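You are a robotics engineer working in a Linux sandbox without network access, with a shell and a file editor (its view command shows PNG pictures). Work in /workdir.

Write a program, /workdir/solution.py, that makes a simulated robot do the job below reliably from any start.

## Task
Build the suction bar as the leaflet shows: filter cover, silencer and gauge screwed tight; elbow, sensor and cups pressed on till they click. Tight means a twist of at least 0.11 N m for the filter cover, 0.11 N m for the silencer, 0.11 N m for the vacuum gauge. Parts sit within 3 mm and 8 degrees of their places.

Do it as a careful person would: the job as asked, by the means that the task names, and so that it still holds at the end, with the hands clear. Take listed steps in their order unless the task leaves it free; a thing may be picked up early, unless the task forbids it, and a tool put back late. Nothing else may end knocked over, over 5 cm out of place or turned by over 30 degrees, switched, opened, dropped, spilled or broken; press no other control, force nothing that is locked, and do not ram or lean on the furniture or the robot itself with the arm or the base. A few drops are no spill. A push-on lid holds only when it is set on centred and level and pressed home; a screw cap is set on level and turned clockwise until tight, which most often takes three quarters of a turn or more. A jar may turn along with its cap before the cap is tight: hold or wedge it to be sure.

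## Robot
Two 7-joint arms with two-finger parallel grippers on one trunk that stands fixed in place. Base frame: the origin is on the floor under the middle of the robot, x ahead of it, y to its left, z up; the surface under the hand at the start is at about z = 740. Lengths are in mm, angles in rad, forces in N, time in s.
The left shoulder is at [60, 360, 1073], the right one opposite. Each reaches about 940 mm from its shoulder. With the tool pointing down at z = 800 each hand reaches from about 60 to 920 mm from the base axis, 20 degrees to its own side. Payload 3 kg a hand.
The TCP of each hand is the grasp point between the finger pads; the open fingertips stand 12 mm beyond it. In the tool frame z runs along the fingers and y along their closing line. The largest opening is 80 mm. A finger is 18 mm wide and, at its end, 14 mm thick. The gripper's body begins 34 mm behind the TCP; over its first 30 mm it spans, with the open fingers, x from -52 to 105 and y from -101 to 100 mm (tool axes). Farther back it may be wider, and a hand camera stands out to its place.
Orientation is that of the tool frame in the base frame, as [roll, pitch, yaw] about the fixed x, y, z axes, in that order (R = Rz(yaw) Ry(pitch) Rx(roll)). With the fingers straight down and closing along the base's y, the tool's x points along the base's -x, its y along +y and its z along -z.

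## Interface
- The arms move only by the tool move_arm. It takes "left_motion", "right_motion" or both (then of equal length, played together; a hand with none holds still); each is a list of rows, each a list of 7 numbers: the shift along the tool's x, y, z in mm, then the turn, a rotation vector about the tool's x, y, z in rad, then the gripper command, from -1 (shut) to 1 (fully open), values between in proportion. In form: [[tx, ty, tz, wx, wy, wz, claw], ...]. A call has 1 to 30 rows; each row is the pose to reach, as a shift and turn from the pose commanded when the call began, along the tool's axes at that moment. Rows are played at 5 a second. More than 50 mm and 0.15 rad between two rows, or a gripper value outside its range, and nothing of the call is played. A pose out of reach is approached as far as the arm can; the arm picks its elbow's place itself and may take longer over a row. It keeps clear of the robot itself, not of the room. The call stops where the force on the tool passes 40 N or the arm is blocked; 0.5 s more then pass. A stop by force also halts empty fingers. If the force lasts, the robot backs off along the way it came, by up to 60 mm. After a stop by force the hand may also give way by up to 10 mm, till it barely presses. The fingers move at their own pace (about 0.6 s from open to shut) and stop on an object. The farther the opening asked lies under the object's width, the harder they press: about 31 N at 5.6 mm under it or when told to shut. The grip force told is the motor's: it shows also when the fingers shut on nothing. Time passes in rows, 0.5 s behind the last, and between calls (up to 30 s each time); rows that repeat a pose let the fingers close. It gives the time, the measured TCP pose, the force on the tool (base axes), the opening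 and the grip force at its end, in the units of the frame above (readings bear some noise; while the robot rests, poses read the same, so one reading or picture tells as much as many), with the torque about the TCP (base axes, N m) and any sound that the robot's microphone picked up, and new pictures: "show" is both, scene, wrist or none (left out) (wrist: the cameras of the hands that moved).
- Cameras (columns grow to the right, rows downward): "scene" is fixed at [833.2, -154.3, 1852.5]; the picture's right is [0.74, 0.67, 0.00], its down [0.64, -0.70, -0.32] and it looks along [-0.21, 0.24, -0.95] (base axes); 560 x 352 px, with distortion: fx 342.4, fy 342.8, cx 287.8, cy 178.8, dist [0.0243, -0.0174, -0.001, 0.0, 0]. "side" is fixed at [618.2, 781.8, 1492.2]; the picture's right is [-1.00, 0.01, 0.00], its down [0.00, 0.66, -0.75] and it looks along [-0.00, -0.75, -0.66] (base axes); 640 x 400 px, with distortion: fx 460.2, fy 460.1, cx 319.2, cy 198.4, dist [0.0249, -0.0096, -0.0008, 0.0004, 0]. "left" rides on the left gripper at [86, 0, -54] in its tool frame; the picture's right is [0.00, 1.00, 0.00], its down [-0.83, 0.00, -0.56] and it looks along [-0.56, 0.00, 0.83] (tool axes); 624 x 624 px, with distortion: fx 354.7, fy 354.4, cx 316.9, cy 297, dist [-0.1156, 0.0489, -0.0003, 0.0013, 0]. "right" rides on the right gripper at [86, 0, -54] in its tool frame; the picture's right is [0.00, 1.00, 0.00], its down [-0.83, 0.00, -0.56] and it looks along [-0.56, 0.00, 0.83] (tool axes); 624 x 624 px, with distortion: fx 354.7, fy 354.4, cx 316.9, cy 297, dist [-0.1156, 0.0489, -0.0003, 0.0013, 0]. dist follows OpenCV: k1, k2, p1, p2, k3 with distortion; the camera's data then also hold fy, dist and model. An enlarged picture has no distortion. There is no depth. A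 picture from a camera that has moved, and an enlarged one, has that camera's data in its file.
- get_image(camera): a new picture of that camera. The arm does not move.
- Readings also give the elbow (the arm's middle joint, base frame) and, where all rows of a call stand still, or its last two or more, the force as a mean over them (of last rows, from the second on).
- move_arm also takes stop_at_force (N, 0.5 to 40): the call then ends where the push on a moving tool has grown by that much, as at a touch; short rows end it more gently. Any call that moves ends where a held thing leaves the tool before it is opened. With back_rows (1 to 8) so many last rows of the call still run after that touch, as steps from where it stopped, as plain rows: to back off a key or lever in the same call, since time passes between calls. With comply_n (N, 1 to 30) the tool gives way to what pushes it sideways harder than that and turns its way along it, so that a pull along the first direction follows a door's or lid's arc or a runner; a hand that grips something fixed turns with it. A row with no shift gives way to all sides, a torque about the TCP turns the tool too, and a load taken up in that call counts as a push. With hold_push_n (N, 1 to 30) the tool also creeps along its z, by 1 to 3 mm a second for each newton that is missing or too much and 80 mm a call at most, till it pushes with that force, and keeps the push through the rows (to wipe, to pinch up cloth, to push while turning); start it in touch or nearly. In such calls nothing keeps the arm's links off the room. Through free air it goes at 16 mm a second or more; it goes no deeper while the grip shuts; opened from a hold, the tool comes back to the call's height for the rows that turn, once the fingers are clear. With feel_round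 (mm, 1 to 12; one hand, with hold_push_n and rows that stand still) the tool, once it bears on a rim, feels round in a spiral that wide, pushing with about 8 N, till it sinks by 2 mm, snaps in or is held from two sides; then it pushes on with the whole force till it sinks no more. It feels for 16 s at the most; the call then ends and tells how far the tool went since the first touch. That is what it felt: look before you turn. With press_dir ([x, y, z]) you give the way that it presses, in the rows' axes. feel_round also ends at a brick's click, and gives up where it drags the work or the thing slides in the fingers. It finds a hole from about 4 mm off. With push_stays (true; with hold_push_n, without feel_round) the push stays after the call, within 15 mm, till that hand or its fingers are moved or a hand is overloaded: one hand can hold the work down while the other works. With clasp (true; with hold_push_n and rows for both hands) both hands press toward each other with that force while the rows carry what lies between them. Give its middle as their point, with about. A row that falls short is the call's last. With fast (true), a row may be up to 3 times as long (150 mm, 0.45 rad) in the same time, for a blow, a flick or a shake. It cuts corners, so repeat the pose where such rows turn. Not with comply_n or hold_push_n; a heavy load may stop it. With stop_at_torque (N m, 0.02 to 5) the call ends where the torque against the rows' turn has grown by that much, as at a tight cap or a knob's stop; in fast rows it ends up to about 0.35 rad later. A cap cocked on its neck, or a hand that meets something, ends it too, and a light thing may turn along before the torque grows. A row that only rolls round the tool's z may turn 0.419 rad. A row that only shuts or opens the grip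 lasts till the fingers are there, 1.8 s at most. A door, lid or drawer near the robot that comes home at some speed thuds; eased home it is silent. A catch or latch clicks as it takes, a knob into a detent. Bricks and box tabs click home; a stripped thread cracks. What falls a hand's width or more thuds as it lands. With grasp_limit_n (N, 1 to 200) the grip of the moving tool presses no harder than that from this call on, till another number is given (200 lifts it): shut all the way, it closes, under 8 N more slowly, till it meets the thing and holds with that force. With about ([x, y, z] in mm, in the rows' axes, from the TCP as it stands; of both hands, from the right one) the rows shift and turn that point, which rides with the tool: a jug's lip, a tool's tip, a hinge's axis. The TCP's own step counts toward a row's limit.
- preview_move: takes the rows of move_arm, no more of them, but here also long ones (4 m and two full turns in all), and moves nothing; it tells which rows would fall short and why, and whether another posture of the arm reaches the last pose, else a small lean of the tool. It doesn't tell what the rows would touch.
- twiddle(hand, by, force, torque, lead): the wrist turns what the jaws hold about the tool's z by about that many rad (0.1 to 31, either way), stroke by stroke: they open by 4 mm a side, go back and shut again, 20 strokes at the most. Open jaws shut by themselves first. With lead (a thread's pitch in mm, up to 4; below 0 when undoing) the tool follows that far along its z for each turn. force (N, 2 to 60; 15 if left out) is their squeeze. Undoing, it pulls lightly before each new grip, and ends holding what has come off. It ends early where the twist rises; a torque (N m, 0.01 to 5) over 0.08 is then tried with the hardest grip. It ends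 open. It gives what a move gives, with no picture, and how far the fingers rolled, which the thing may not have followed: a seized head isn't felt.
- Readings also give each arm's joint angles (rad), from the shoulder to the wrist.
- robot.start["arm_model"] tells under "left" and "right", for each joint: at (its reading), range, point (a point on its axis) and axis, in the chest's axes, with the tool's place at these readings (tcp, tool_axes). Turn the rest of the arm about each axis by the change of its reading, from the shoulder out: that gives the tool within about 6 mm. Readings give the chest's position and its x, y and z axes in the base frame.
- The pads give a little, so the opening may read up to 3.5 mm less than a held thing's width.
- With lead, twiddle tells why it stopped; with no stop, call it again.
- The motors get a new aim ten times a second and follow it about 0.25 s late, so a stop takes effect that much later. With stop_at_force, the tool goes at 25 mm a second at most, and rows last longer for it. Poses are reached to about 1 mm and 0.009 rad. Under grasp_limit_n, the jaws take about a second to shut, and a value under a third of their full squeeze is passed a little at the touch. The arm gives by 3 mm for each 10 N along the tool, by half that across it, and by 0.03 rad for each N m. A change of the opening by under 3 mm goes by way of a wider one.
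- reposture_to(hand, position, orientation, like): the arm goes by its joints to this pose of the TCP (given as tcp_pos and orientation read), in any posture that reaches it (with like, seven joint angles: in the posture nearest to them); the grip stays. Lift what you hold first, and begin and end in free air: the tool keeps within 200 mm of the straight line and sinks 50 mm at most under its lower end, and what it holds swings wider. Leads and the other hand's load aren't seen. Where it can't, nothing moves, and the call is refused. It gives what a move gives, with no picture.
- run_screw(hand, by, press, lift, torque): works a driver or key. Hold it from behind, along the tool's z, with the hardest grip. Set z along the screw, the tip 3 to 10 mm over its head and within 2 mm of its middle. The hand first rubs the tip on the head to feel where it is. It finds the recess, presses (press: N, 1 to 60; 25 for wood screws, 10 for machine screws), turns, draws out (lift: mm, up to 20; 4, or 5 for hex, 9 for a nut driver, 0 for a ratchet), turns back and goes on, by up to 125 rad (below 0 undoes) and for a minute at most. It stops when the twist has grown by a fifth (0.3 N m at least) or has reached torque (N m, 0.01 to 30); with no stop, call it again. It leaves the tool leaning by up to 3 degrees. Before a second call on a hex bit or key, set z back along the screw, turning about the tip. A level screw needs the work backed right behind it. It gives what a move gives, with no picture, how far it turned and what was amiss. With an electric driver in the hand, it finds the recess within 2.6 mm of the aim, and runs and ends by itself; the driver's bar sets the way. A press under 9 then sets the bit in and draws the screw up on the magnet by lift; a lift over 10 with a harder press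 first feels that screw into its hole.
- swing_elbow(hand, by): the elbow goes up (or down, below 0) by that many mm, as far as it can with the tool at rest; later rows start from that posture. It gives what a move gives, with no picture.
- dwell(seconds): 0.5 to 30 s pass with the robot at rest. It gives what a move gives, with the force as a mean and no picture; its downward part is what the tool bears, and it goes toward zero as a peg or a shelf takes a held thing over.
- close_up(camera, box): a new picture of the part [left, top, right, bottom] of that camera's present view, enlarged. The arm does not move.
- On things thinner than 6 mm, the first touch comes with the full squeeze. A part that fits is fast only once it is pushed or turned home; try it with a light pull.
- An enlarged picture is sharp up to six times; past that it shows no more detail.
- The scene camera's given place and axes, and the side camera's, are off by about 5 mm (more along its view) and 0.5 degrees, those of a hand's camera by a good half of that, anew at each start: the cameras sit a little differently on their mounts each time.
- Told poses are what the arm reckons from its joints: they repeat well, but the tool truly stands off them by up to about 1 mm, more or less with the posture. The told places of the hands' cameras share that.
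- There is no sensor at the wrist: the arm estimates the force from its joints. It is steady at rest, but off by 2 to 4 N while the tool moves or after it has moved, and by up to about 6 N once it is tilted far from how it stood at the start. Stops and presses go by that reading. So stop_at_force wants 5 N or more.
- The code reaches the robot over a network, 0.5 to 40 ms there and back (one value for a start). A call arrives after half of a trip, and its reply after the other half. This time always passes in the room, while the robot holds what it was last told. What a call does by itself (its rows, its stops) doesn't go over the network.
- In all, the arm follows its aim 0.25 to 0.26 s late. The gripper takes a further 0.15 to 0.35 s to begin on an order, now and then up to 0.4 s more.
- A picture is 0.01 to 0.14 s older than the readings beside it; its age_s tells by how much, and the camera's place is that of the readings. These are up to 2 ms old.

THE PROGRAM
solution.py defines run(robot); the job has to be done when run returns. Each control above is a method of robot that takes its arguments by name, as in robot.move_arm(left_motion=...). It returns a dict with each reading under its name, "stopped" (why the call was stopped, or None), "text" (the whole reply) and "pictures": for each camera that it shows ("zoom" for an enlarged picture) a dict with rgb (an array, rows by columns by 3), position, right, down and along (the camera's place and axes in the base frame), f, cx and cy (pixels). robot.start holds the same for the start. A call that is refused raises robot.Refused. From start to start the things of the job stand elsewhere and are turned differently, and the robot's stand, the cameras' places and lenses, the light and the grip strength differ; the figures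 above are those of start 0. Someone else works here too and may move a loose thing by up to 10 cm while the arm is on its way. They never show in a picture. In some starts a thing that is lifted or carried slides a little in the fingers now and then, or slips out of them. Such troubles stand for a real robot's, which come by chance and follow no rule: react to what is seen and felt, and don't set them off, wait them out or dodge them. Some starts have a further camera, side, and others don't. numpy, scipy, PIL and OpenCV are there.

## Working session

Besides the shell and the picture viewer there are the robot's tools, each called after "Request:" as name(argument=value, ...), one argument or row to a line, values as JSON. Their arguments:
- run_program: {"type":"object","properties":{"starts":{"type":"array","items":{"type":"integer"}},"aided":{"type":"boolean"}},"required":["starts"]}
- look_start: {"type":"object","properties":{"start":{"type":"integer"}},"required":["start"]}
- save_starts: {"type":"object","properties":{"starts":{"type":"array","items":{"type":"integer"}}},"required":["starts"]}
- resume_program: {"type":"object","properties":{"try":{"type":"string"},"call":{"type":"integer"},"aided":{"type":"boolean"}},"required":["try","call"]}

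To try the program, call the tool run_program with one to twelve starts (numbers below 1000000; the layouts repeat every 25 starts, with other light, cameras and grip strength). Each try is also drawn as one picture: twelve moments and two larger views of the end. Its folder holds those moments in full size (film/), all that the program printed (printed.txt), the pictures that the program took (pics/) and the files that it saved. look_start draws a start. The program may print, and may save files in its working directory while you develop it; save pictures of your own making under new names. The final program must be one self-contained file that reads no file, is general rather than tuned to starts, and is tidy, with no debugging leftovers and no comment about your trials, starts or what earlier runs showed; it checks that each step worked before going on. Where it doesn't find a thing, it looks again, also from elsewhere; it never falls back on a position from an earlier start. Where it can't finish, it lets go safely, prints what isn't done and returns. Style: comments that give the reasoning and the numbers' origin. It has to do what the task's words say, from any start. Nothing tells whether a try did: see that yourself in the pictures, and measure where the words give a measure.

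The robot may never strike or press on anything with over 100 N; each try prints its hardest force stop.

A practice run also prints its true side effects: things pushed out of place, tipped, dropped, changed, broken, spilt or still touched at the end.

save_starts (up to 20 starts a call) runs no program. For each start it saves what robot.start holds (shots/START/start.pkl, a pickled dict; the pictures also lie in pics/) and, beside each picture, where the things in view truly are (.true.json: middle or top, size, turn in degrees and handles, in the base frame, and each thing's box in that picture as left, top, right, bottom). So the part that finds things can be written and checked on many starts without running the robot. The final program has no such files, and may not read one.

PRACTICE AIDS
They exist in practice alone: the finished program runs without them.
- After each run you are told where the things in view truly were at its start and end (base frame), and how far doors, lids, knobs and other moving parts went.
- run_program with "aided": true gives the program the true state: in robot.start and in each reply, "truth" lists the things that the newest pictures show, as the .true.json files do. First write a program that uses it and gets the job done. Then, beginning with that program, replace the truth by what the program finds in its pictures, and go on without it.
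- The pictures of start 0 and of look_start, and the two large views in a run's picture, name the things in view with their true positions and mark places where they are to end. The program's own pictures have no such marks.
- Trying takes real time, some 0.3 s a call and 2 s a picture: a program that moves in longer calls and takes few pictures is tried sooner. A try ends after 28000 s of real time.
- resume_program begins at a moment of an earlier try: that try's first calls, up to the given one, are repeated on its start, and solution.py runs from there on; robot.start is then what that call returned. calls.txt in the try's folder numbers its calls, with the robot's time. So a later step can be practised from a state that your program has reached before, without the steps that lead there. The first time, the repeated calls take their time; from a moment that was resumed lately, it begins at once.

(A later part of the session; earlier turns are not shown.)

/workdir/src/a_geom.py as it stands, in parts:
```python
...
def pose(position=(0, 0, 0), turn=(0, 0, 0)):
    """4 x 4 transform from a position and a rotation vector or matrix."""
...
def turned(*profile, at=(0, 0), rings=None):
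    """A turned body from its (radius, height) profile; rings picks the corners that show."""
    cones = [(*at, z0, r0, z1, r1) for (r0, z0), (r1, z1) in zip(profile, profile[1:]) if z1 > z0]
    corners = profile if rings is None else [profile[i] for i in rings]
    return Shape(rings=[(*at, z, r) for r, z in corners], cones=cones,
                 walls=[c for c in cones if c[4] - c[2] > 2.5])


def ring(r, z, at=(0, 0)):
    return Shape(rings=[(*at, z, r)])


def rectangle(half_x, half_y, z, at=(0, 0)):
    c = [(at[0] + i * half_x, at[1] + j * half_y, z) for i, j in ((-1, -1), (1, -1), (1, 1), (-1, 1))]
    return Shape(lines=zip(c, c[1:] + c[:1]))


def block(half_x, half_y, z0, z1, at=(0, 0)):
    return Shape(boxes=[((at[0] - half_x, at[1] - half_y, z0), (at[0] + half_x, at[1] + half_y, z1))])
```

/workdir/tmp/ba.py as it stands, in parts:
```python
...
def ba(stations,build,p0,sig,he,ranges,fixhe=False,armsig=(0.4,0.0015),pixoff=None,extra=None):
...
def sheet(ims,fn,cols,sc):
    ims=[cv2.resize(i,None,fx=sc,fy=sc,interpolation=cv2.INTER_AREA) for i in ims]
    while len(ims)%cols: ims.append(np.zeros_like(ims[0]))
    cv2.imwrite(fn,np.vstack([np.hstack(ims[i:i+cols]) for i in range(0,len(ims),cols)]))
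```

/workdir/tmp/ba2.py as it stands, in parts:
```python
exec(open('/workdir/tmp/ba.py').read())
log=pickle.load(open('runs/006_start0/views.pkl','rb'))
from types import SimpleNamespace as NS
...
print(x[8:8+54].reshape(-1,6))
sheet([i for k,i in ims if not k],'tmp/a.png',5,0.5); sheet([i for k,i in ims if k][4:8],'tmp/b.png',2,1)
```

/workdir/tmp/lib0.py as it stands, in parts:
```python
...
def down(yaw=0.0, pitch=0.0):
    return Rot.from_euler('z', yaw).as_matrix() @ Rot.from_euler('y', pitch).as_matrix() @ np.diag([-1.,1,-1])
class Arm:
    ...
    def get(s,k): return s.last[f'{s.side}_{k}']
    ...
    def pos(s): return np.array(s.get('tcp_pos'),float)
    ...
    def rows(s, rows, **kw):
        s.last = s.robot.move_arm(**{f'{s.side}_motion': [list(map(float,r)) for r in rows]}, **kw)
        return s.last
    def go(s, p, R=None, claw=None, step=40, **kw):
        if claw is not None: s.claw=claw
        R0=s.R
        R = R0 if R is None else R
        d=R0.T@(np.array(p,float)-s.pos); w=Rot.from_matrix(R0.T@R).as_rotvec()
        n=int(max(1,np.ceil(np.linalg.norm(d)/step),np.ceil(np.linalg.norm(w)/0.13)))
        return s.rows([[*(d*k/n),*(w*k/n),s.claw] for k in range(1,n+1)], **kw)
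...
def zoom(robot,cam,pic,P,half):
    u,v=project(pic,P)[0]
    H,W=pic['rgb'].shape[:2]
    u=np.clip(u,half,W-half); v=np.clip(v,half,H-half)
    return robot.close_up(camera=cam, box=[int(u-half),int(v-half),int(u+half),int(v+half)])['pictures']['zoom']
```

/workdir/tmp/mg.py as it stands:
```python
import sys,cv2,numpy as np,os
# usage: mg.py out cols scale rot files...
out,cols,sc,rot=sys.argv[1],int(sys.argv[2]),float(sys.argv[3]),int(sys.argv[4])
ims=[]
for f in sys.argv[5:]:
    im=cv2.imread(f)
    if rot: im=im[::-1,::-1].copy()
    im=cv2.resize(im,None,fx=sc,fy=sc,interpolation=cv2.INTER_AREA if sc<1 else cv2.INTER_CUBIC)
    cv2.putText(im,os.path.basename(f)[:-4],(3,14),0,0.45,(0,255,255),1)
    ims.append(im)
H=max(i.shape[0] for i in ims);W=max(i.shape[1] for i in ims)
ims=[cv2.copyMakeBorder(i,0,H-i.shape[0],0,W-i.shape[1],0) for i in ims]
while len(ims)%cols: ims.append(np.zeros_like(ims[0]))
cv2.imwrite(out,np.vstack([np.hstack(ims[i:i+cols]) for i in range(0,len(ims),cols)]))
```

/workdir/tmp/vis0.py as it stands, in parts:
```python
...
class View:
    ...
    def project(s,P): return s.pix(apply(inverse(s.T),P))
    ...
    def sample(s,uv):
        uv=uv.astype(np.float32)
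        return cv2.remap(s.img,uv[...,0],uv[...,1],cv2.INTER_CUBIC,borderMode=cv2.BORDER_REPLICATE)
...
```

View /workdir/tmp/a.png

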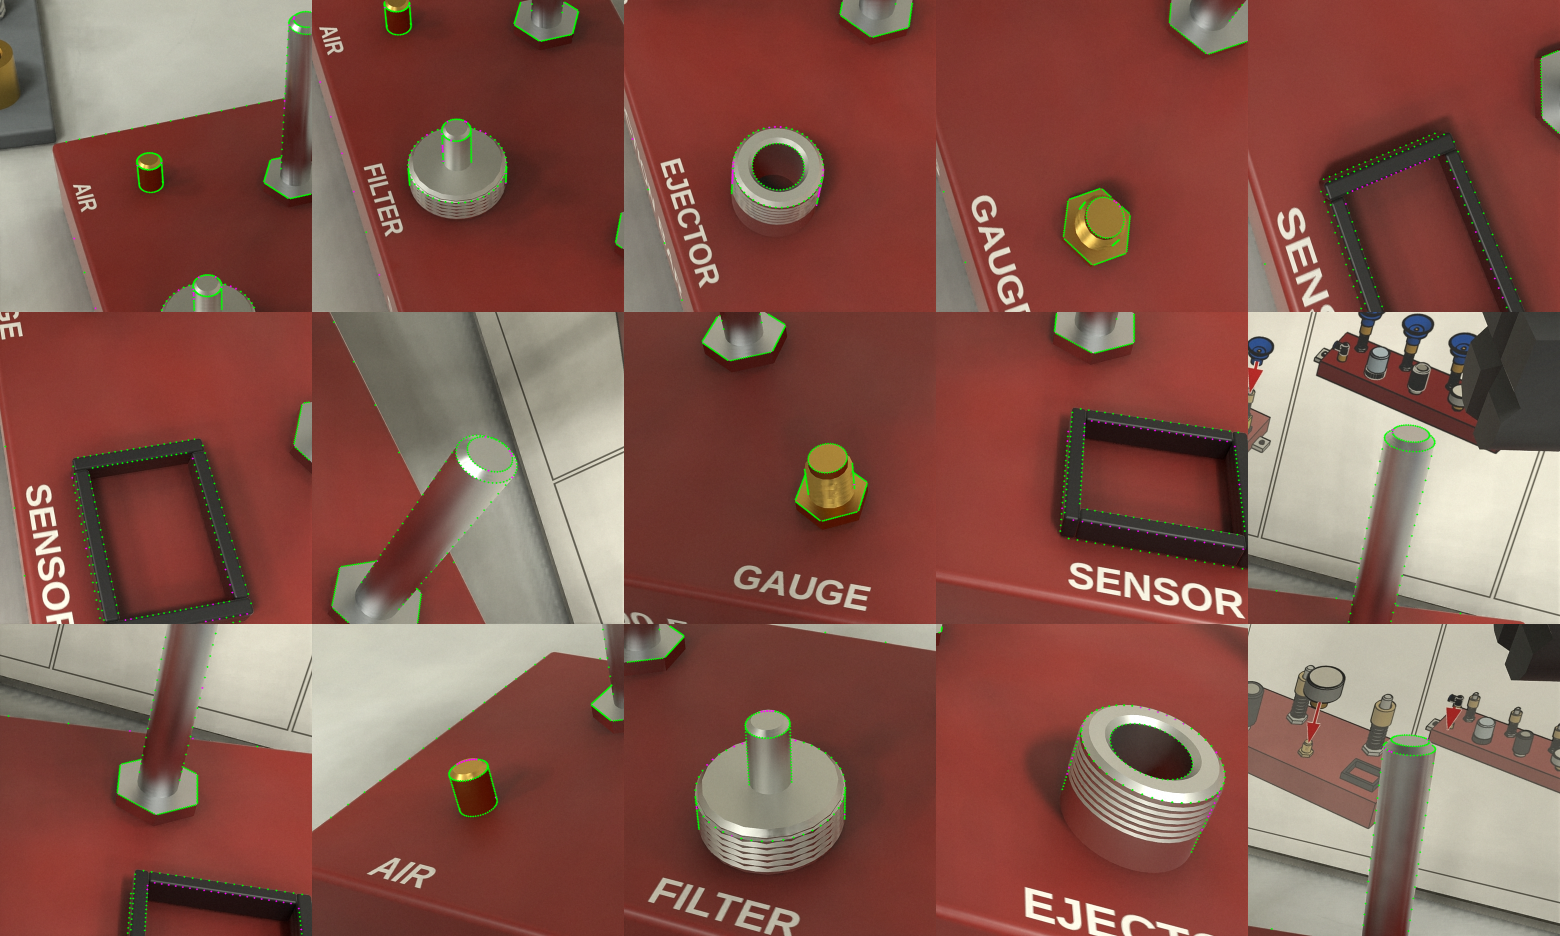

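```bash
cd /workdir; sed -i '/^x,p,ims/,$d' tmp/ba2.py; cp tmp/ba2.py tmp/ba3.py; cat >> tmp/ba2.py <<'E'
p0.update(cx=809.6,cy=49.9,hx=49.5,hy=179,sx=833.75,sy=49.93,sz1=831.6,sz2=833,sr2=3.6,nz=774,ar=4,az1=779.85,ar2=2.8,az2=781,ax=787.7,ay=200,fR=14.1,fZ1=778.3,fR2=13.2,fZ2=779,fz1=792.9,fz2=794,fr2=2.9,fx=787.7,fy=131.9,er=10.85,ez1=787,er2=9.8,ez2=788,er3=7.5,ex=787.7,ey=49.9,gz=784,gx=787.7,gy=-32.1,qz=776.8,qx=787.65,qy=-100.1)
x,p,ims=ba(log[:9],build,p0,dict(pitch=0.001,z1=0.001),np.array([-1.8563, -0.4813, 1.762, -0.0045, 0.0026, 0.0001]),[.5,.4,.4,.3,.3,.25,.2],pixoff=[-.5,-.5])
E
cat >> tmp/ba3.py <<'E'
bar=build(p0)
def build(p):
    p=NS(**p); z=p.z
    S=turned((p.br,z),(p.br,z+p.bh),at=(p.bx,p.by))+ring(p.br2,z+p.bh,(p.bx,p.by))
    S+=turned((p.fr,z),(p.fr,z+p.fh),at=(p.fx,p.fy))+ring(p.fr2,z+p.fh,(p.fx,p.fy))
    S+=turned((p.er,z),(p.er,z+p.eh0),(p.er,z+p.eh1),(p.er2,z+p.eh),at=(p.ex,p.ey),rings=[0,1,3])
    S+=turned((p.cR,z),(p.cR,z+p.ch0),(p.cr,z+p.ch0),(p.cr1,z+p.ch),at=(p.cx,p.cy),rings=[0,2,3])
    S+=turned((p.jR,z),(p.jR,z+p.jh0),(p.jr,z+p.jh0),(p.jr,z+p.jh1),(p.jr,z+p.jh2),(p.jr,z+p.jh3),(p.jr2,z+p.jh),at=(p.jx,p.jy),rings=[0,1,3,4,6])
    S+=turned((p.sr,z),(p.sr,z+p.sh0),(p.sr2,z+p.sh),at=(p.sx,p.sy),rings=[0,1])+ring(p.sr3,z+p.sh,(p.sx,p.sy))
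    S+=turned((p.gr0,z),(p.gr0,z+p.gh0),(p.gr,z+p.gh0),(p.gr,z+p.gh1),(p.gr2,z+p.gh),at=(p.gx,p.gy),rings=[0,2,3,4])
    S+=rectangle(p.qa,p.qb,z,(p.qx,p.qy))+rectangle(p.qc,p.qd,z+p.qh,(p.qx,p.qy))+block(p.qa,p.qb,z,z+p.qh,(p.qx,p.qy))+ring(p.qr,z+p.qh2,(p.qx,p.qy))
    S+=turned((p.ur0,z),(p.ur0,z+15),(p.ur1,z+p.uh1),(13,z+22),(p.ur,z+p.uh2),(p.ur,z+p.uh),at=(p.ux,p.uy),rings=[0,2,4,5])+ring(p.ur2,z+p.uh,(p.ux,p.uy))
    S.walls=[w for w in S.walls if abs(w[3]-w[5])<2]
    return S
p0=dict(z=748,br=10,bh=18,br2=6.3,bx=610,by=304,fr=10,fh=26,fr2=5,fx=680,fy=157,er=8,eh0=11,eh1=26,er2=5.5,eh=30,ex=681,ey=217,cR=18.5,ch0=11,cr=17,cr1=17,ch=41,cx=680,cy=97,
 jR=10,jh0=12,jr=6,jh1=26,jh2=28,jh3=34,jr2=4.5,jh=36,jx=680,jy=37,sr=15,sh0=37,sr2=13,sh=39,sr3=10,sx=680,sy=-23,gr0=8,gh0=12,gr=20,gh1=25,gr2=18,gh=26.5,gx=680,gy=-83,
 qa=11,qb=15,qc=8.5,qd=12,qh=30,qh2=30.2,qr=2,qx=679.5,qy=-143,ur0=10,ur1=19,uh1=19,ur=26,uh2=33,uh=35,ur2=24,ux=676,uy=-230)
st=[l for l in log if l['tag'] in('strip','cup','spring')]+log[:3]+log[4:6]+[log[8]]
x,p,ims=ba(st,build,p0,{k:0.01 for k in p0 if k[-1] not in 'xy'},np.array([-1.8563, -0.4813, 1.762, -0.0045, 0.0026, 0.0001]),[2,1.5,1],fixhe=True,pixoff=[-.5,-.5],extra=bar)
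x,p,ims=ba(st,build,p,dict(z=0.001),np.array([-1.8563, -0.4813, 1.762, -0.0045, 0.0026, 0.0001]),[1,.8,.6,.5,.4,.3,.3],fixhe=True,pixoff=[-.5,-.5],extra=bar)
sheet([i for k,i in ims if not k],'tmp/a.png',6,0.45)
E
python3 tmp/ba2.py & python3 tmp/ba3.py; wait
```

```text
median px 0.17540419964165796
he [-1.9859, -0.4433, 1.9555, -0.0046, 0.0026, 0.0001] pix [-0.5 -0.5]
cx=809.42(±0.3), cy=49.67(±0.3), hx=49.12, hy=178.81, z0=740.93(±0.3), z1=770.00, sx=833.85(±0.3), sy=49.86(±0.3), pitch=90.50, sr=4.96, sz1=831.66, sr2=3.63, sz2=832.99, nr=11.09, nz=773.98, ar=3.99, az1=779.93, ar2=2.99, az2=781.02, ax=787.84(±0.3), ay=199.87(±0.3), fR=14.10, fZ1=778.47, fR2=13.76, fZ2=779.07, fr=4.00, fz1=792.98, fr2=2.99, fz2=794.04, fx=787.84(±0.3), fy=131.82(±0.3), er=10.81, ez1=787.01, er2=9.79, ez2=788.05, er3=7.26, ex=787.83(±0.3), ey=49.82(±0.3), gr=4.96, gnz=773.05, gz=784.03, gr2=3.99, gnr=8.06, gx=787.82(±0.3), gy=-32.17(±0.3), qa=14.36, qb=18.25, qc=11.41, qd=15.63, qz=776.65, qx=787.73(±0.3), qy=-100.06(±0.3)
median px 0.5499745910643797
he [-1.8563, -0.4813, 1.762, -0.0045, 0.0026, 0.0001] pix [-0.5 -0.5]
z=748.00, br=10.00, bh=18.00, br2=6.30, bx=609.57(±0.2), by=304.82(±0.2), fr=10.00, fh=26.00, fr2=5.00, fx=680.09(±0.2), fy=157.80, er=8.00, eh0=11.00, eh1=26.00, er2=5.50, eh=30.00, ex=680.42(±0.2), ey=217.97(±0.2), cR=18.50, ch0=11.00, cr=17.00, cr1=17.00, ch=41.00, cx=679.63, cy=97.61, jR=10.00, jh0=12.00, jr=6.00, jh1=26.00, jh2=28.00, jh3=34.00, jr2=4.50, jh=36.00, jx=679.84, jy=37.58, sr=15.00, sh0=37.00, sr2=13.00, sh=39.00, sr3=10.00, sx=679.57, sy=-22.41, gr0=8.00, gh0=12.00, gr=20.00, gh1=25.00, gr2=18.00, gh=26.50, gx=679.57(±0.2), gy=-82.70, qa=11.00, qb=15.00, qc=8.50, qd=12.00, qh=30.00, qh2=30.20, qr=2.00, qx=679.80(±0.2), qy=-142.70(±0.2), ur0=10.00, ur1=19.00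, uh1=19.00, ur=26.00, uh2=33.00, uh=35.00, ur2=24.00, ux=675.29(±0.2), uy=-229.62(±0.2)
median px 0.21777702149712813
he [-1.8563, -0.4813, 1.762, -0.0045, 0.0026, 0.0001] pix [-0.5 -0.5]
z=748.00, br=10.03, bh=18.03, br2=6.17, bx=609.56(±0.2), by=304.62(±0.2), fr=10.02, fh=25.99, fr2=4.81, fx=680.08, fy=157.69, er=7.85, eh0=9.52(±0.2), eh1=25.44(±0.2), er2=5.99, eh=30.09, ex=680.24(±0.2), ey=217.68(±0.2), cR=18.38, ch0=11.74, cr=17.47, cr1=17.50, ch=40.92, cx=679.90, cy=97.65, jR=9.51, jh0=11.94, jr=6.01, jh1=28.25, jh2=28.25, jh3=34.00(±3.0), jr2=4.80, jh=35.99, jx=679.65, jy=37.61, sr=14.91, sh0=35.86, sr2=13.00(±3.0), sh=38.15, sr3=10.04, sx=679.44, sy=-22.39, gr0=8.99, gh0=13.34, gr=19.90, gh1=25.37(±0.2), gr2=18.16, gh=27.00, gx=679.30, gy=-82.43, qa=10.37, qb=14.50, qc=8.09, qd=12.15, qh=30.11, qh2=30.62, qr=2.03, qx=679.46, qy=-142.69, ur0=10.97, ur1=19.91, uh1=18.85, ur=25.94, uh2=32.85, uh=34.89, ur2=23.87, ux=675.45(±0.2), uy=-229.41(±0.2)
```

View /workdir/tmp/a.png

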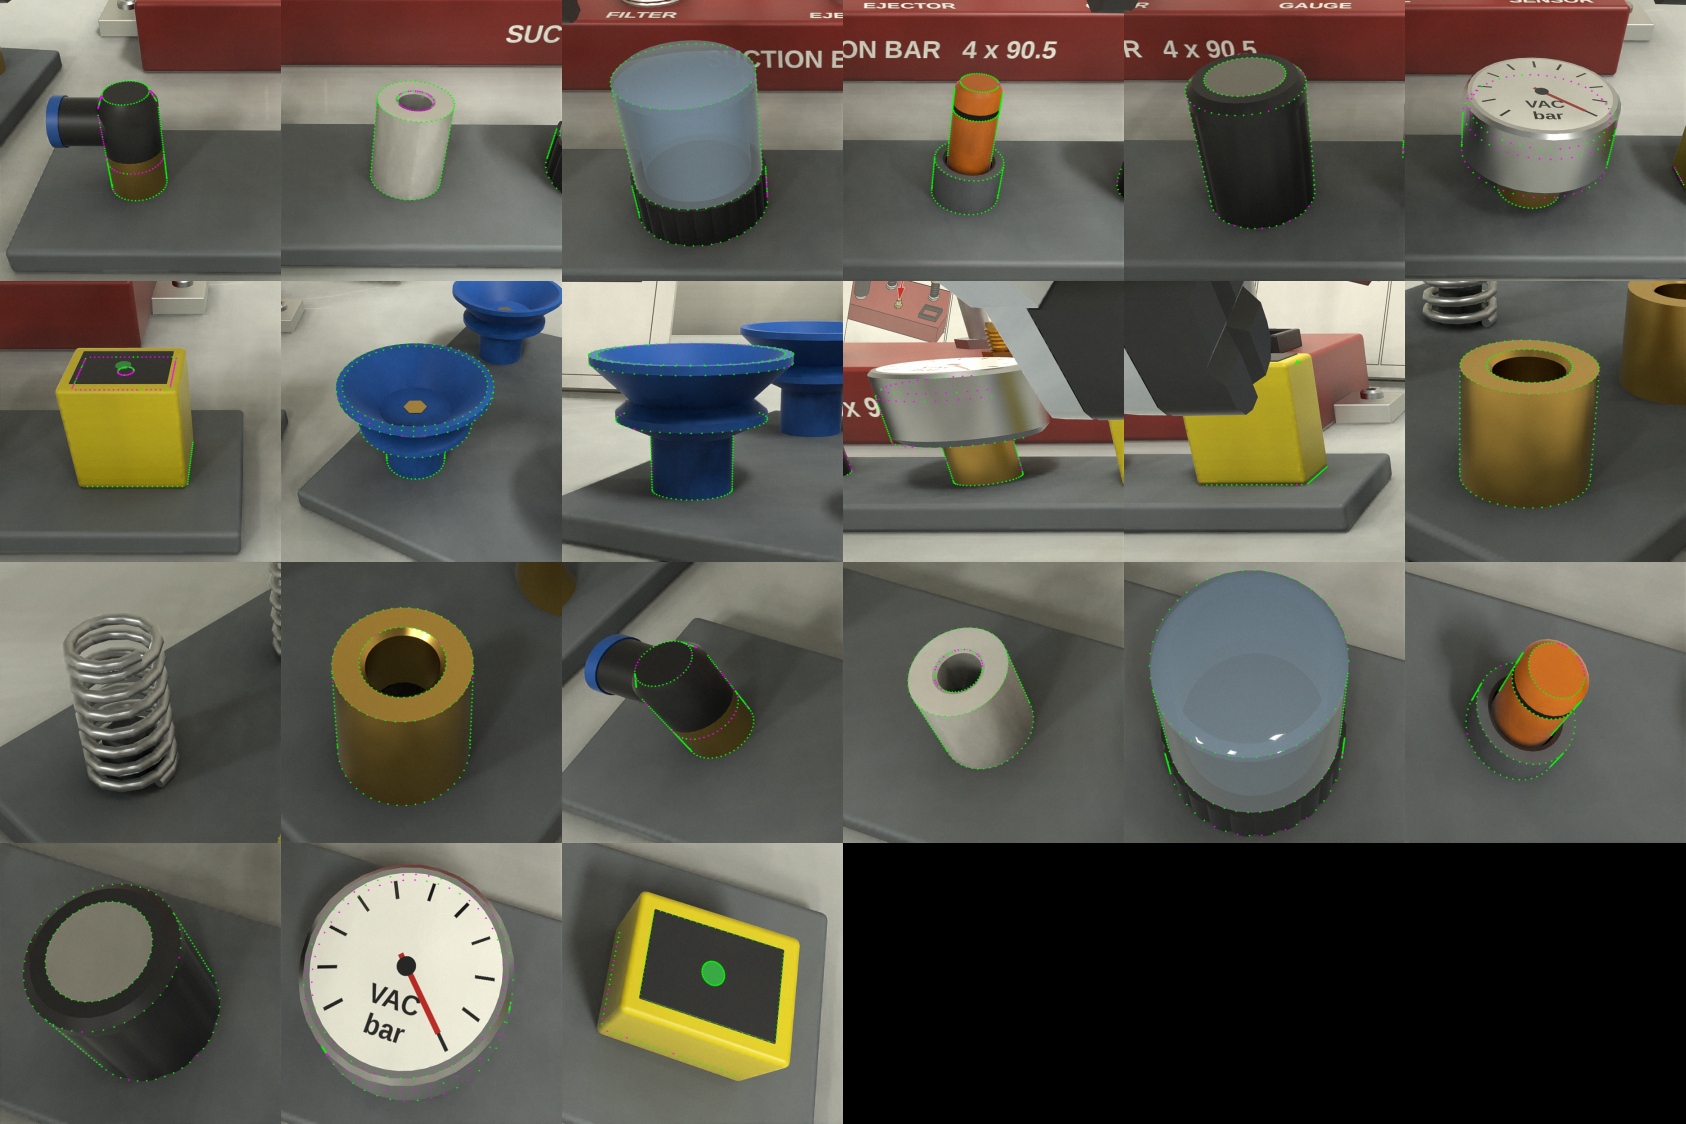

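```bash
cd /workdir; python3 - <<'E'
s=open('tmp/ba3.py').read()
s=s.replace("st=[l for","""p0.update(bx=609.56,by=304.62,fx=680.08,fy=157.69,ex=680.24,ey=217.68,cx=679.9,cy=97.65,jx=679.65,jy=37.61,sx=679.44,sy=-22.39,gx=679.25,gy=-82.4,qx=679.05,qy=-142.4,ux=675.45,uy=-229.41,
 eh0=12,er2=6,cR=18.4,ch0=12,cr=17.5,cr1=17.5,ch=41,jR=9.5,jh1=26.75,jh2=28.25,jr2=4.8,sh0=36,sh=38.2,gr0=9,gh0=13.3,gh1=29,gh=30.3,gr2=18,qh=32.2,qh2=32.5,qc=8,qd=12,ur0=11,ur1=20,fr2=4.4,br2=5.3)
st=[l for""").replace("[2,1.5,1]","[.6]").replace("[1,.8,.6,.5,.4,.3,.3]","[.7,.6,.6,.5,.4,.3,.3]").replace("sheet([i for k,i in ims if not k],'tmp/a.png',6,0.45)","Z=[i for k,i in ims if not k];sheet([Z[i] for i in (0,5,6,9,19,20)],'tmp/a.png',3,0.7)")
open('tmp/ba3.py','w').write(s)
E
cat > tmp/spr.py <<'E'
exec(open('/workdir/tmp/ba.py').read())
log=pickle.load(open('runs/006_start0/views.pkl','rb'))
he=np.array([-1.8563, -0.4813, 1.762, -0.0045, 0.0026, 0.0001])
ims=[]
a0=np.radians(-96.3+180)
c=np.array([609.56+52*np.cos(a0),304.62+52*np.sin(a0),748]);print(c)
for l in [l for l in log if l['tag']=='spring']:
    v=View(l['zooms'][0]); v.c-=.5; v.T=View(l['pic']).told@pose(he[:3],he[3:])
    e=v.T[:3,3]-c; az=np.arctan2(e[1],e[0]); print(np.degrees(az))
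    A,Zs=np.meshgrid(np.radians(np.arange(-270,90,0.5)),np.arange(33,-3,-0.05))
    im=v.sample(v.project(np.stack([c[0]+7.1*np.cos(A),c[1]+7.1*np.sin(A),748+Zs],-1))).clip(0,255).astype(np.uint8)[:,:,::-1].copy()
    for z in range(0,31,5): cv2.line(im,(0,(33-z)*20),(720,(33-z)*20),(0,255,255)); cv2.putText(im,str(z),(2,(33-z)*20-2),0,.5,(0,255,255))
    ims.append(im)
cv2.imwrite('tmp/b.png',np.hstack(ims))
E
python3 tmp/spr.py & python3 tmp/ba3.py | tail -1; wait
```

```text
[615.26618418 356.30596968 748.        ]
-135.582723039733
-126.60443202305467
z=748.00, br=10.03, bh=18.03, br2=4.84, bx=609.56(±0.2), by=304.65(±0.2), fr=10.02, fh=26.00, fr2=4.84, fx=680.12, fy=157.71, er=7.86, eh0=13.00, eh1=26.77, er2=5.99, eh=30.09, ex=680.28(±0.2), ey=217.73(±0.2), cR=18.38, ch0=11.74, cr=17.47, cr1=17.50, ch=40.93, cx=679.94, cy=97.67, jR=9.51, jh0=11.94, jr=6.01, jh1=28.24, jh2=28.24, jh3=34.00(±3.0), jr2=4.80, jh=35.99, jx=679.69, jy=37.62, sr=14.91, sh0=35.85, sr2=13.00(±3.0), sh=38.14, sr3=10.04, sx=679.49, sy=-22.39, gr0=9.00, gh0=13.35, gr=19.95, gh1=30.83, gr2=17.82, gh=31.19, gx=679.32, gy=-82.43, qa=10.85, qb=14.85, qc=8.02, qd=12.01, qh=32.04, qh2=32.57, qr=1.99, qx=679.07, qy=-142.40, ur0=10.97, ur1=19.93, uh1=18.87, ur=25.95, uh2=32.87, uh=34.91, ur2=23.87, ux=675.47(±0.2), uy=-229.51(±0.2)
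```

View /workdir/tmp/a.png

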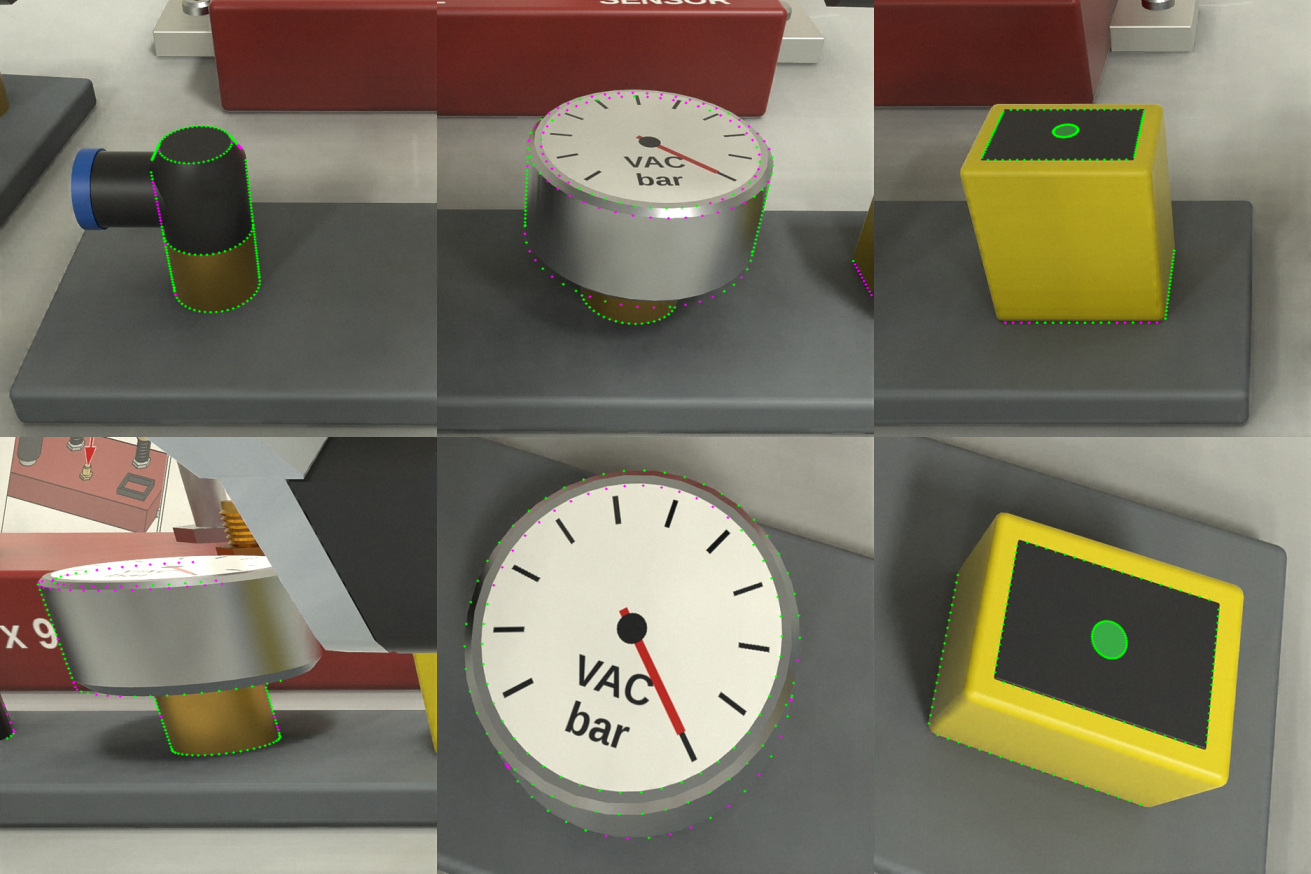

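View /workdir/tmp/b.png

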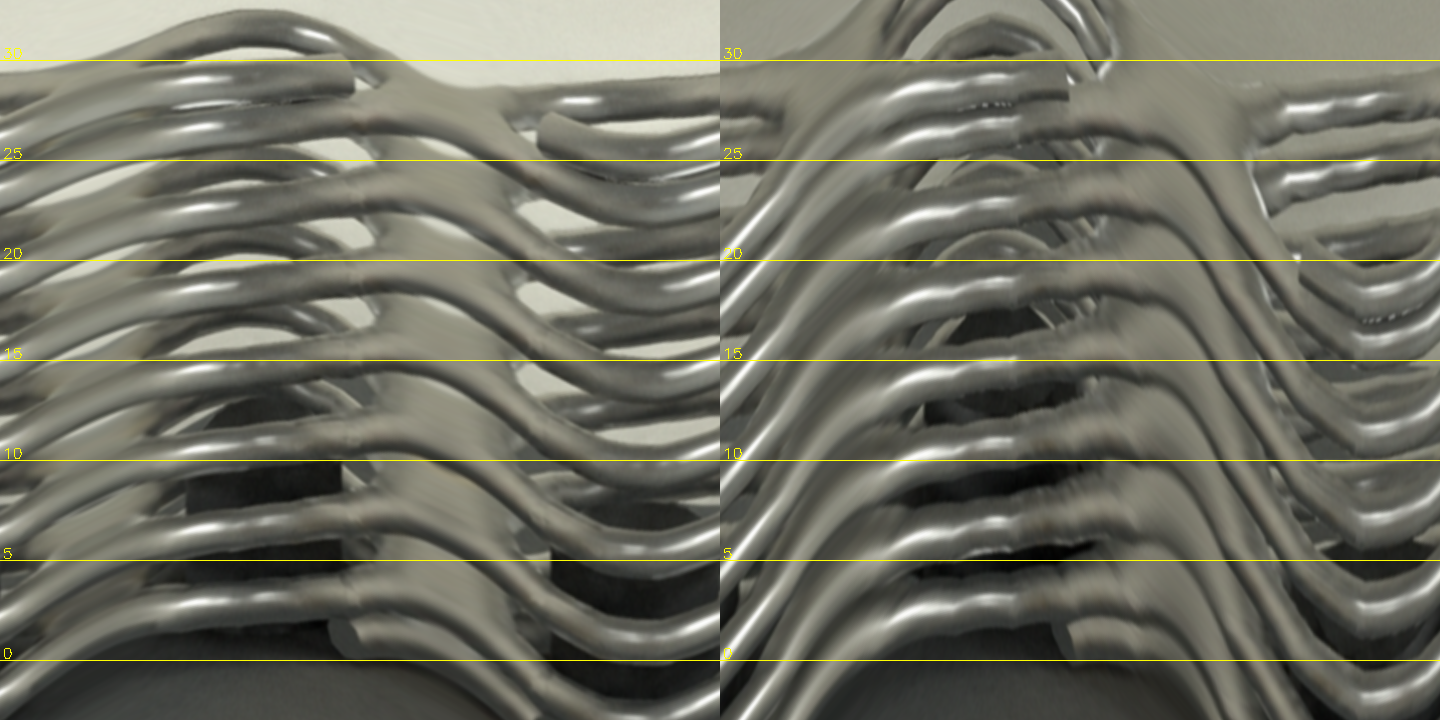

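```bash
cd /workdir; df -h . | tail -1; sed -i 's/gh0=13.3,gh1=29,gh=30.3,gr2=18/gh0=14.4,gh1=30.8,gh=32.3,gr2=17.6/; s/jh1=26.75,jh2=28.25/jh1=28.25,jh2=29.75/' tmp/ba3.py; python3 tmp/ba3.py | tail -1 | grep -o 'j[a-z0-9]*=[0-9.]*\| g[a-z0-9]*=[0-9.]*' | tr '\n' ' '
cat tmp/lib0.py > solution.py; cat > tmp/exp1.py <<'E'
def say(A,tag):
    r=A.last
    extra=[l for l in r['text'].split('\n') if not l.startswith(('left_','right_','chest','clock')) and 'joints allow' not in l]
    print(tag,'t',r['clock'],A.pos,A.get('orientation'),'F',A.get('contact_force'),'M',A.get('moment'),'w',A.get('gripper_width'),A.get('gripper_force'),'q4',A.get('joint angles')[3],extra)
def exact(A,p,R):
    A.go(p,R); A.go(p,R)
def pick(A,xy,z,R,w):
    c=(w+16)/40-1
    A.go([*A.pos[:2],890]); A.go([*xy,890],R,claw=c); exact(A,[*xy,z+25],R); exact(A,[*xy,z],R)
    A.claw=-1; A.rows([[0]*6+[-1]]); say(A,'grip')
    A.go([*xy,z+25],R,step=10); A.go([*xy,890],R)
def hover(A,xy,z,R):
    A.go([*xy,890],R); A.go([*xy,z],R); say(A,'hover0'); A.go([*xy,z],R); say(A,'hover')
def pic(A):
    p=A.robot.get_image(camera=A.side)['pictures'][A.side]; zoom(A.robot,A.side,p,A.pos-[0,0,15],130)
def release(A,w):
    A.claw=(w+8)/40-1; A.rows([[0]*6+[A.claw]]); say(A,'open'); A.go(A.pos+[0,0,40]); pic(A)
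E
cat tmp/exp1.py >> solution.py; cat >> solution.py <<'E'
def run(robot):
    R=Arm(robot,'right'); L=Arm(robot,'left'); D=down()
    R.go([450,-450,1000])
    s1=np.array([834,185.75])
    pick(L,[615.3,356.3],776.5,D,16); hover(L,s1,833+28.5+5,D); pic(L)
    L.go([*s1,803.5],D,stop_at_force=8); say(L,'spring down'); release(L,16)
    pick(L,[609.6,304.6],765,D,20); hover(L,s1,833+17+5,D); pic(L)
    for off in [(0,0),(0,1),(0,-1),(1,0),(-1,0),(0,2),(0,-2),(2,0),(-2,0),(0,3)]:
        exact(L,[*(s1+off),855],D); L.go([*(s1+off),840],D,stop_at_force=8); say(L,f'bush {off}'); L.go([*L.pos[:2],855])
    exact(L,[*s1,855],D); L.go([*s1,815],D,stop_at_force=8); say(L,'bush down'); release(L,20)
    p=[788,132]
    pick(L,[680.1,157.7],772,D,20); hover(L,p,794+24+5,D); L.go([*p,795],D,stop_at_force=8); say(L,'filter down'); release(L,20)
    p=[788,50]
    pick(L,[679.7,37.6],781,D,12); hover(L,p,788+33+5,D); L.go([*p,798],D,stop_at_force=8); say(L,'cart down'); release(L,12)
    p=[788,132]
    pick(L,[679.9,97.7],785,D,35); hover(L,p,805+37+5,D); pic(L); L.go([*p,803],D,stop_at_force=8); say(L,'cover down'); pic(L)
    for i in range(6):
        L.last=robot.twiddle(hand='left',by=4,force=15,torque=0.2,lead=1.5); say(L,'tw')
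        if 'twist' in L.last['text']: break
    release(L,35)
E
```

```text
/dev/vda        252G  1.7G   80G   3% /
jh0=11.96 jr=5.99 jh1=28.26 jh2=29.99 jh3=34.00 jr2=4.80 jh=36.01 jx=679.67 jy=37.60  gr0=9.00  gh0=14.92  gr=19.97  gh1=30.94  gr2=17.80  gh=32.17  gx=679.30  gy= 
```

Request:
run_program(
  starts=[0],
  aided=true,
)

```text
start 0: the program ran to its end; ended at 236 s after 141 calls; force stops 1, the hardest at 40 N; side effects: none; picture: runs/007_start0/film.png
truly, at the start (base frame, mm): coil spring middle [616.0, 356.0, 763.0], turned -96.0 degrees; brass bush middle [610.0, 304.0, 757.0], turned -96.0 degrees; coil spring middle [661.0, 351.0, 763.0], turned -96.0 degrees; brass bush middle [656.0, 299.0, 757.0], turned -96.0 degrees; coil spring middle [707.0, 346.0, 763.0], turned -96.0 degrees; brass bush middle [701.0, 294.0, 757.0], turned -96.0 degrees; coil spring middle [753.0, 341.0, 763.0], turned -96.0 degrees; brass bush middle [747.0, 289.0, 757.0], turned -96.0 degrees; white filter middle [680.0, 157.0, 761.0], turned -90.0 degrees; ejector cartridge middle [680.0, 37.0, 766.0], turned -90.0 degrees; suction cup middle [676.0, -230.0, 765.0], turned -118.0 degrees; suction cup middle [755.0, -272.0, 765.0], turned -118.0 degrees; suction cup middle [639.0, -299.0, 765.0], turned -118.0 degrees; suction cup middle [718.0, -341.0, 765.0], turned -118.0 degrees; air elbow middle [681.0, 223.0, 763.0], turned -90.0 degrees; filter cover middle [680.0, 97.0, 769.0], turned -90.0 degrees
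truly, at the end (base frame, mm): coil spring middle [834.0, 186.0, 789.0], turned -97.0 degrees; brass bush middle [610.0, 304.0, 757.0], turned -104.0 degrees; coil spring middle [661.0, 351.0, 763.0], turned -96.0 degrees; brass bush middle [656.0, 299.0, 757.0], turned -96.0 degrees; coil spring middle [707.0, 346.0, 763.0], turned -96.0 degrees; brass bush middle [701.0, 294.0, 757.0], turned -96.0 degrees; coil spring middle [753.0, 341.0, 763.0], turned -96.0 degrees; brass bush middle [747.0, 289.0, 757.0], turned -96.0 degrees; white filter middle [788.0, 131.0, 793.0], turned -90.0 degrees; ejector cartridge middle [788.0, 50.0, 788.0], turned -80.0 degrees; suction cup middle [676.0, -230.0, 765.0], turned -118.0 degrees; suction cup middle [755.0, -272.0, 765.0], turned -118.0 degrees; suction cup middle [639.0, -299.0, 765.0], turned -118.0 degrees; suction cup middle [718.0, -341.0, 765.0], turned -118.0 degrees; air elbow middle [681.0, 223.0, 763.0], turned -90.0 degrees; filter cover middle [788.0, 132.0, 792.0], turned -90.0 degrees
 N']
cart down t 102.9 [787.8  49.7 818.2] [3.142, 0.002, -3.137] F [0.7, 0.3, -0.9] M [-0.09, 0.19, 0.05] w 11.1 31.0 q4 0.878 ['stops so far: 1, the hardest at 40 N', "stopped in row 1 (left hand): the force on the tool changed by as much as was asked; the commanded pose now lies on the row's line, as far along as the tool got"]
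open t 104.2 [788.5  50.4 817.9] [3.142, 0.002, -3.137] F [0.9, 0.7, -0.6] M [-0.17, 0.12, 0.03] w 20.1 0.0 q4 0.873 ['stops so far: 1, the hardest at 40 N']
grip t 113.6 [680.1  97.4 785.3] [3.136, 0.005, -3.136] F [0.7, -0.4, -0.1] M [-0.07, 0.29, 0.06] w 34.3 31.3 q4 1.689 ['stops so far: 1, the hardest at 40 N']
hover0 t 118.0 [787.9 132.6 847.8] [3.142, -0.002, 3.138] F [0.1, 0.2, 0.5] M [-0.1, 0.1, 0.05] w 34.3 31.2 q4 1.171 ['stops so far: 1, the hardest at 40 N']
hover t 118.7 [788.4 131.6 846.5] [-3.142, -0.002, -3.136] F [0.4, -0.6, -0.1] M [-0.05, 0.23, -0.01] w 34.3 30.7 q4 1.166 ['stops so far: 1, the hardest at 40 N']
cover down t 121.1 [787.8 131.8 811.6] [-3.141, -0.002, 3.14] F [0.8, 0.1, 0.1] M [-0.03, 0.16, 0.1] w 34.3 31.0 q4 1.157 ['stops so far: 1, the hardest at 40 N', "stopped in row 2 (left hand): the force on the tool changed by as much as was asked; the commanded pose now lies on the row's line, as far along as the tool got"]
tw t 140.1 [788.  132.  811.1] [3.14, 0.0, 2.307] F [-0.5, -0.6, 0.6] M [0.02, -0.2, 0.06] w 53.7 0.1 q4 1.159 ['stops so far: 1, the hardest at 40 N', 'fingers rolled: 3.997', 'strokes: 3']
tw t 159.8 [788.3 132.3 810.3] [3.14, -0.002, 1.461] F [0.4, 0.3, -0.9] M [-0.19, 0.28, -0.11] w 53.6 0.0 q4 1.154 ['stops so far: 1, the hardest at 40 N', 'fingers rolled: 3.997', 'strokes: 3']
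tw t 179.7 [788.2 132.2 809.2] [3.141, -0.007, 0.623] F [-0.2, -0.1, 0.2] M [-0.31, 0.05, 0.18] w 53.6 0.0 q4 1.15 ['stops so far: 1, the hardest at 40 N', 'fingers rolled: 3.997', 'strokes: 3']
tw t 198.5 [788.  132.  808.7] [-3.141, -0.002, -0.213] F [0.1, -0.2, -0.6] M [-0.21, -0.08, -0.12] w 53.6 0.0 q4 1.138 ['stops so far: 1, the hardest at 40 N', 'fingers rolled: 3.997', 'strokes: 2']
tw t 233.8 [788.2 131.5 807.9] [3.136, -0.003, 1.99] F [-0.4, -0.1, -0.7] M [-0.2, 0.0, -0.02] w 52.9 0.1 q4 1.154 ['stops so far: 1, the hardest at 40 N', 'fingers rolled: 2.845', 'strokes: 4', 'stopped: the twist at the wrist rose to the torque asked for']
open t 234.9 [788.2 131.5 807.9] [3.136, -0.003, 1.99] F [-0.4, 0.0, -0.8] M [-0.21, -0.03, -0.01] w 42.8 0.1 q4 1.154 ['stops so far: 1, the hardest at 40 N']
```

```bash
cd /workdir; D=$(ls -d runs/* | tail -1); head -22 $D/printed.txt; python3 tmp/mg.py tmp/a.png 5 0.55 1 $D/pics/*zoom.png
```

```text
grip t 9.6 [615.7 357.  775.9] [-3.135, 0.0, -3.138] F [-0.2, -0.3, 0.6] M [-0.14, 0.08, -0.03] w 15.8 31.0 q4 2.171 []
hover0 t 14.6 [833.7 185.2 866.8] [-3.136, 0.005, -3.136] F [0.5, -0.1, -0.2] M [0.14, 0.04, 0.03] w 15.8 31.4 q4 0.885 []
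hover t 15.3 [834.4 185.9 866.2] [3.14, -0.002, 3.138] F [0.4, -0.6, -0.1] M [0.04, 0.08, -0.05] w 15.8 31.3 q4 0.855 []
spring down t 18.4 [833.9 186.1 803.8] [3.14, 0.0, 3.138] F [-0.6, 0.0, -0.7] M [-0.05, -0.14, -0.06] w 15.8 31.4 q4 0.82 []
open t 19.6 [834.  186.1 803.8] [3.14, 0.0, 3.138] F [-0.4, -0.5, -0.6] M [-0.02, -0.12, -0.05] w 23.8 0.1 q4 0.82 []
grip t 28.0 [609.3 304.2 765.7] [-3.142, -0.002, 3.136] F [-0.1, 0.1, -0.5] M [-0.11, 0.01, 0.08] w 19.2 31.7 q4 2.176 []
hover0 t 32.7 [834.5 185.7 854.6] [3.141, -0.002, 3.135] F [0.0, -0.5, -0.8] M [-0.14, 0.2, 0.1] w 0.0 24.0 q4 0.852 []
hover t 33.4 [834.2 186.2 854.7] [-3.141, 0.0, -3.14] F [-0.5, 0.4, 0.1] M [-0.11, 0.13, 0.04] w 0.0 24.5 q4 0.859 []
bush (0, 0) t 36.3 [834.  185.8 845.2] [3.14, -0.002, -3.14] F [-1.1, -0.3, 0.6] M [-0.1, 0.17, 0.1] w 0.0 24.8 q4 0.855 ["stopped in row 1 (left hand): the force on the tool changed by as much as was asked; the commanded pose now lies on the row's line, as far along as the tool got"]
bush (0, 1) t 39.6 [834.1 187.  844.9] [3.138, -0.004, -3.136] F [0.2, 0.5, 0.1] M [-0.22, 0.03, -0.11] w 13.9 0.1 q4 0.852 ['stops so far: 1, the hardest at 40 N', 'stopped in row 1 (left hand): the force on the tool passed its limit at 40 N (the readings are from after the stop); the commanded pose is now the measured one']
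bush (0, -1) t 43.2 [833.6 184.9 845.2] [-3.14, 0.0, -3.138] F [-0.2, 0.6, 0.8] M [-0.23, 0.06, 0.2] w 0.0 0.2 q4 0.867 ['stops so far: 1, the hardest at 40 N', "stopped in row 1 (left hand): the force on the tool changed by as much as was asked; the commanded pose now lies on the row's line, as far along as the tool got"]
bush (1, 0) t 46.8 [835.1 185.8 845.3] [-3.136, 0.004, 3.14] F [-0.3, 0.4, 1.5] M [-0.25, 0.05, 0.04] w 0.0 0.2 q4 0.857 ['stops so far: 1, the hardest at 40 N', "stopped in row 1 (left hand): the force on the tool changed by as much as was asked; the commanded pose now lies on the row's line, as far along as the tool got"]
bush (-1, 0) t 50.3 [832.7 185.9 845.2] [3.14, 0.0, 3.14] F [0.1, -0.2, -0.4] M [-0.22, 0.09, 0.04] w 0.0 0.1 q4 0.878 ['stops so far: 1, the hardest at 40 N', "stopped in row 1 (left hand): the force on the tool changed by as much as was asked; the commanded pose now lies on the row's line, as far along as the tool got"]
bush (0, 2) t 53.9 [833.1 188.2 845.3] [3.14, -0.002, 3.14] F [-0.9, 0.4, 0.8] M [-0.16, 0.09, 0.17] w 0.0 0.1 q4 0.874 ['stops so far: 1, the hardest at 40 N', "stopped in row 1 (left hand): the force on the tool changed by as much as was asked; the commanded pose now lies on the row's line, as far along as the tool got"]
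bush (0, -2) t 58.0 [834.  184.1 845.2] [3.14, -0.002, 3.14] F [0.3, 0.1, 1.0] M [-0.15, 0.12, 0.16] w 0.0 0.1 q4 0.848 ['stops so far: 1, the hardest at 40 N', "stopped in row 1 (left hand): the force on the tool changed by as much as was asked; the commanded pose now lies on the row's line, as far along as the tool got"]
bush (2, 0) t 61.5 [835.9 185.3 845.5] [-3.136, 0.003, 3.14] F [0.1, 1.3, -0.3] M [-0.39, 0.19, 0.1] w 0.0 0.3 q4 0.845 ['stops so far: 1, the hardest at 40 N', "stopped in row 1 (left hand): the force on the tool changed by as much as was asked; the commanded pose now lies on the row's line, as far along as the tool got"]
bush (-2, 0) t 65.1 [831.7 185.8 845.6] [3.14, -0.001, 3.14] F [0.1, -0.5, -0.2] M [-0.15, 0.32, -0.03] w 0.0 0.0 q4 0.883 ['stops so far: 1, the hardest at 40 N', "stopped in row 1 (left hand): the force on the tool changed by as much as was asked; the commanded pose now lies on the row's line, as far along as the tool got"]
bush (0, 3) t 68.6 [833.9 188.9 845.3] [3.14, -0.002, 3.14] F [1.2, -0.9, 0.7] M [0.09, 0.03, 0.0] w 0.0 0.0 q4 0.867 ['stops so far: 1, the hardest at 40 N', "stopped in row 1 (left hand): the force on the tool changed by as much as was asked; the commanded pose now lies on the row's line, as far along as the tool got"]
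bush down t 72.1 [834.3 185.8 845.5] [3.141, 0.001, -3.14] F [0.0, 0.1, 0.2] M [-0.22, -0.11, 0.06] w 0.0 0.0 q4 0.864 ['stops so far: 1, the hardest at 40 N', "stopped in row 1 (left hand): the force on the tool changed by as much as was asked; the commanded pose now lies on the row's line, as far along as the tool got"]
open t 73.2 [834.3 185.8 845.4] [3.141, 0.001, -3.14] F [0.1, 0.1, -0.3] M [-0.19, -0.11, 0.07] w 28.1 0.0 q4 0.864 ['stops so far: 1, the hardest at 40 N']
grip t 80.9 [679.7 157.7 771.5] [3.137, 0.0, 3.138] F [0.6, 0.3, -0.7] M [-0.17, 0.3, 0.16] w 19.4 30.5 q4 1.777 ['stops so far: 1, the hardest at 40 N']
hover0 t 85.5 [788.  132.  823.7] [-3.14, 0.0, 3.138] F [-0.9, 0.0, 0.1] M [-0.21, -0.12, 0.02] w 19.4 30.6 q4 1.168 ['stops so far: 1, the hardest at 40 N']
```

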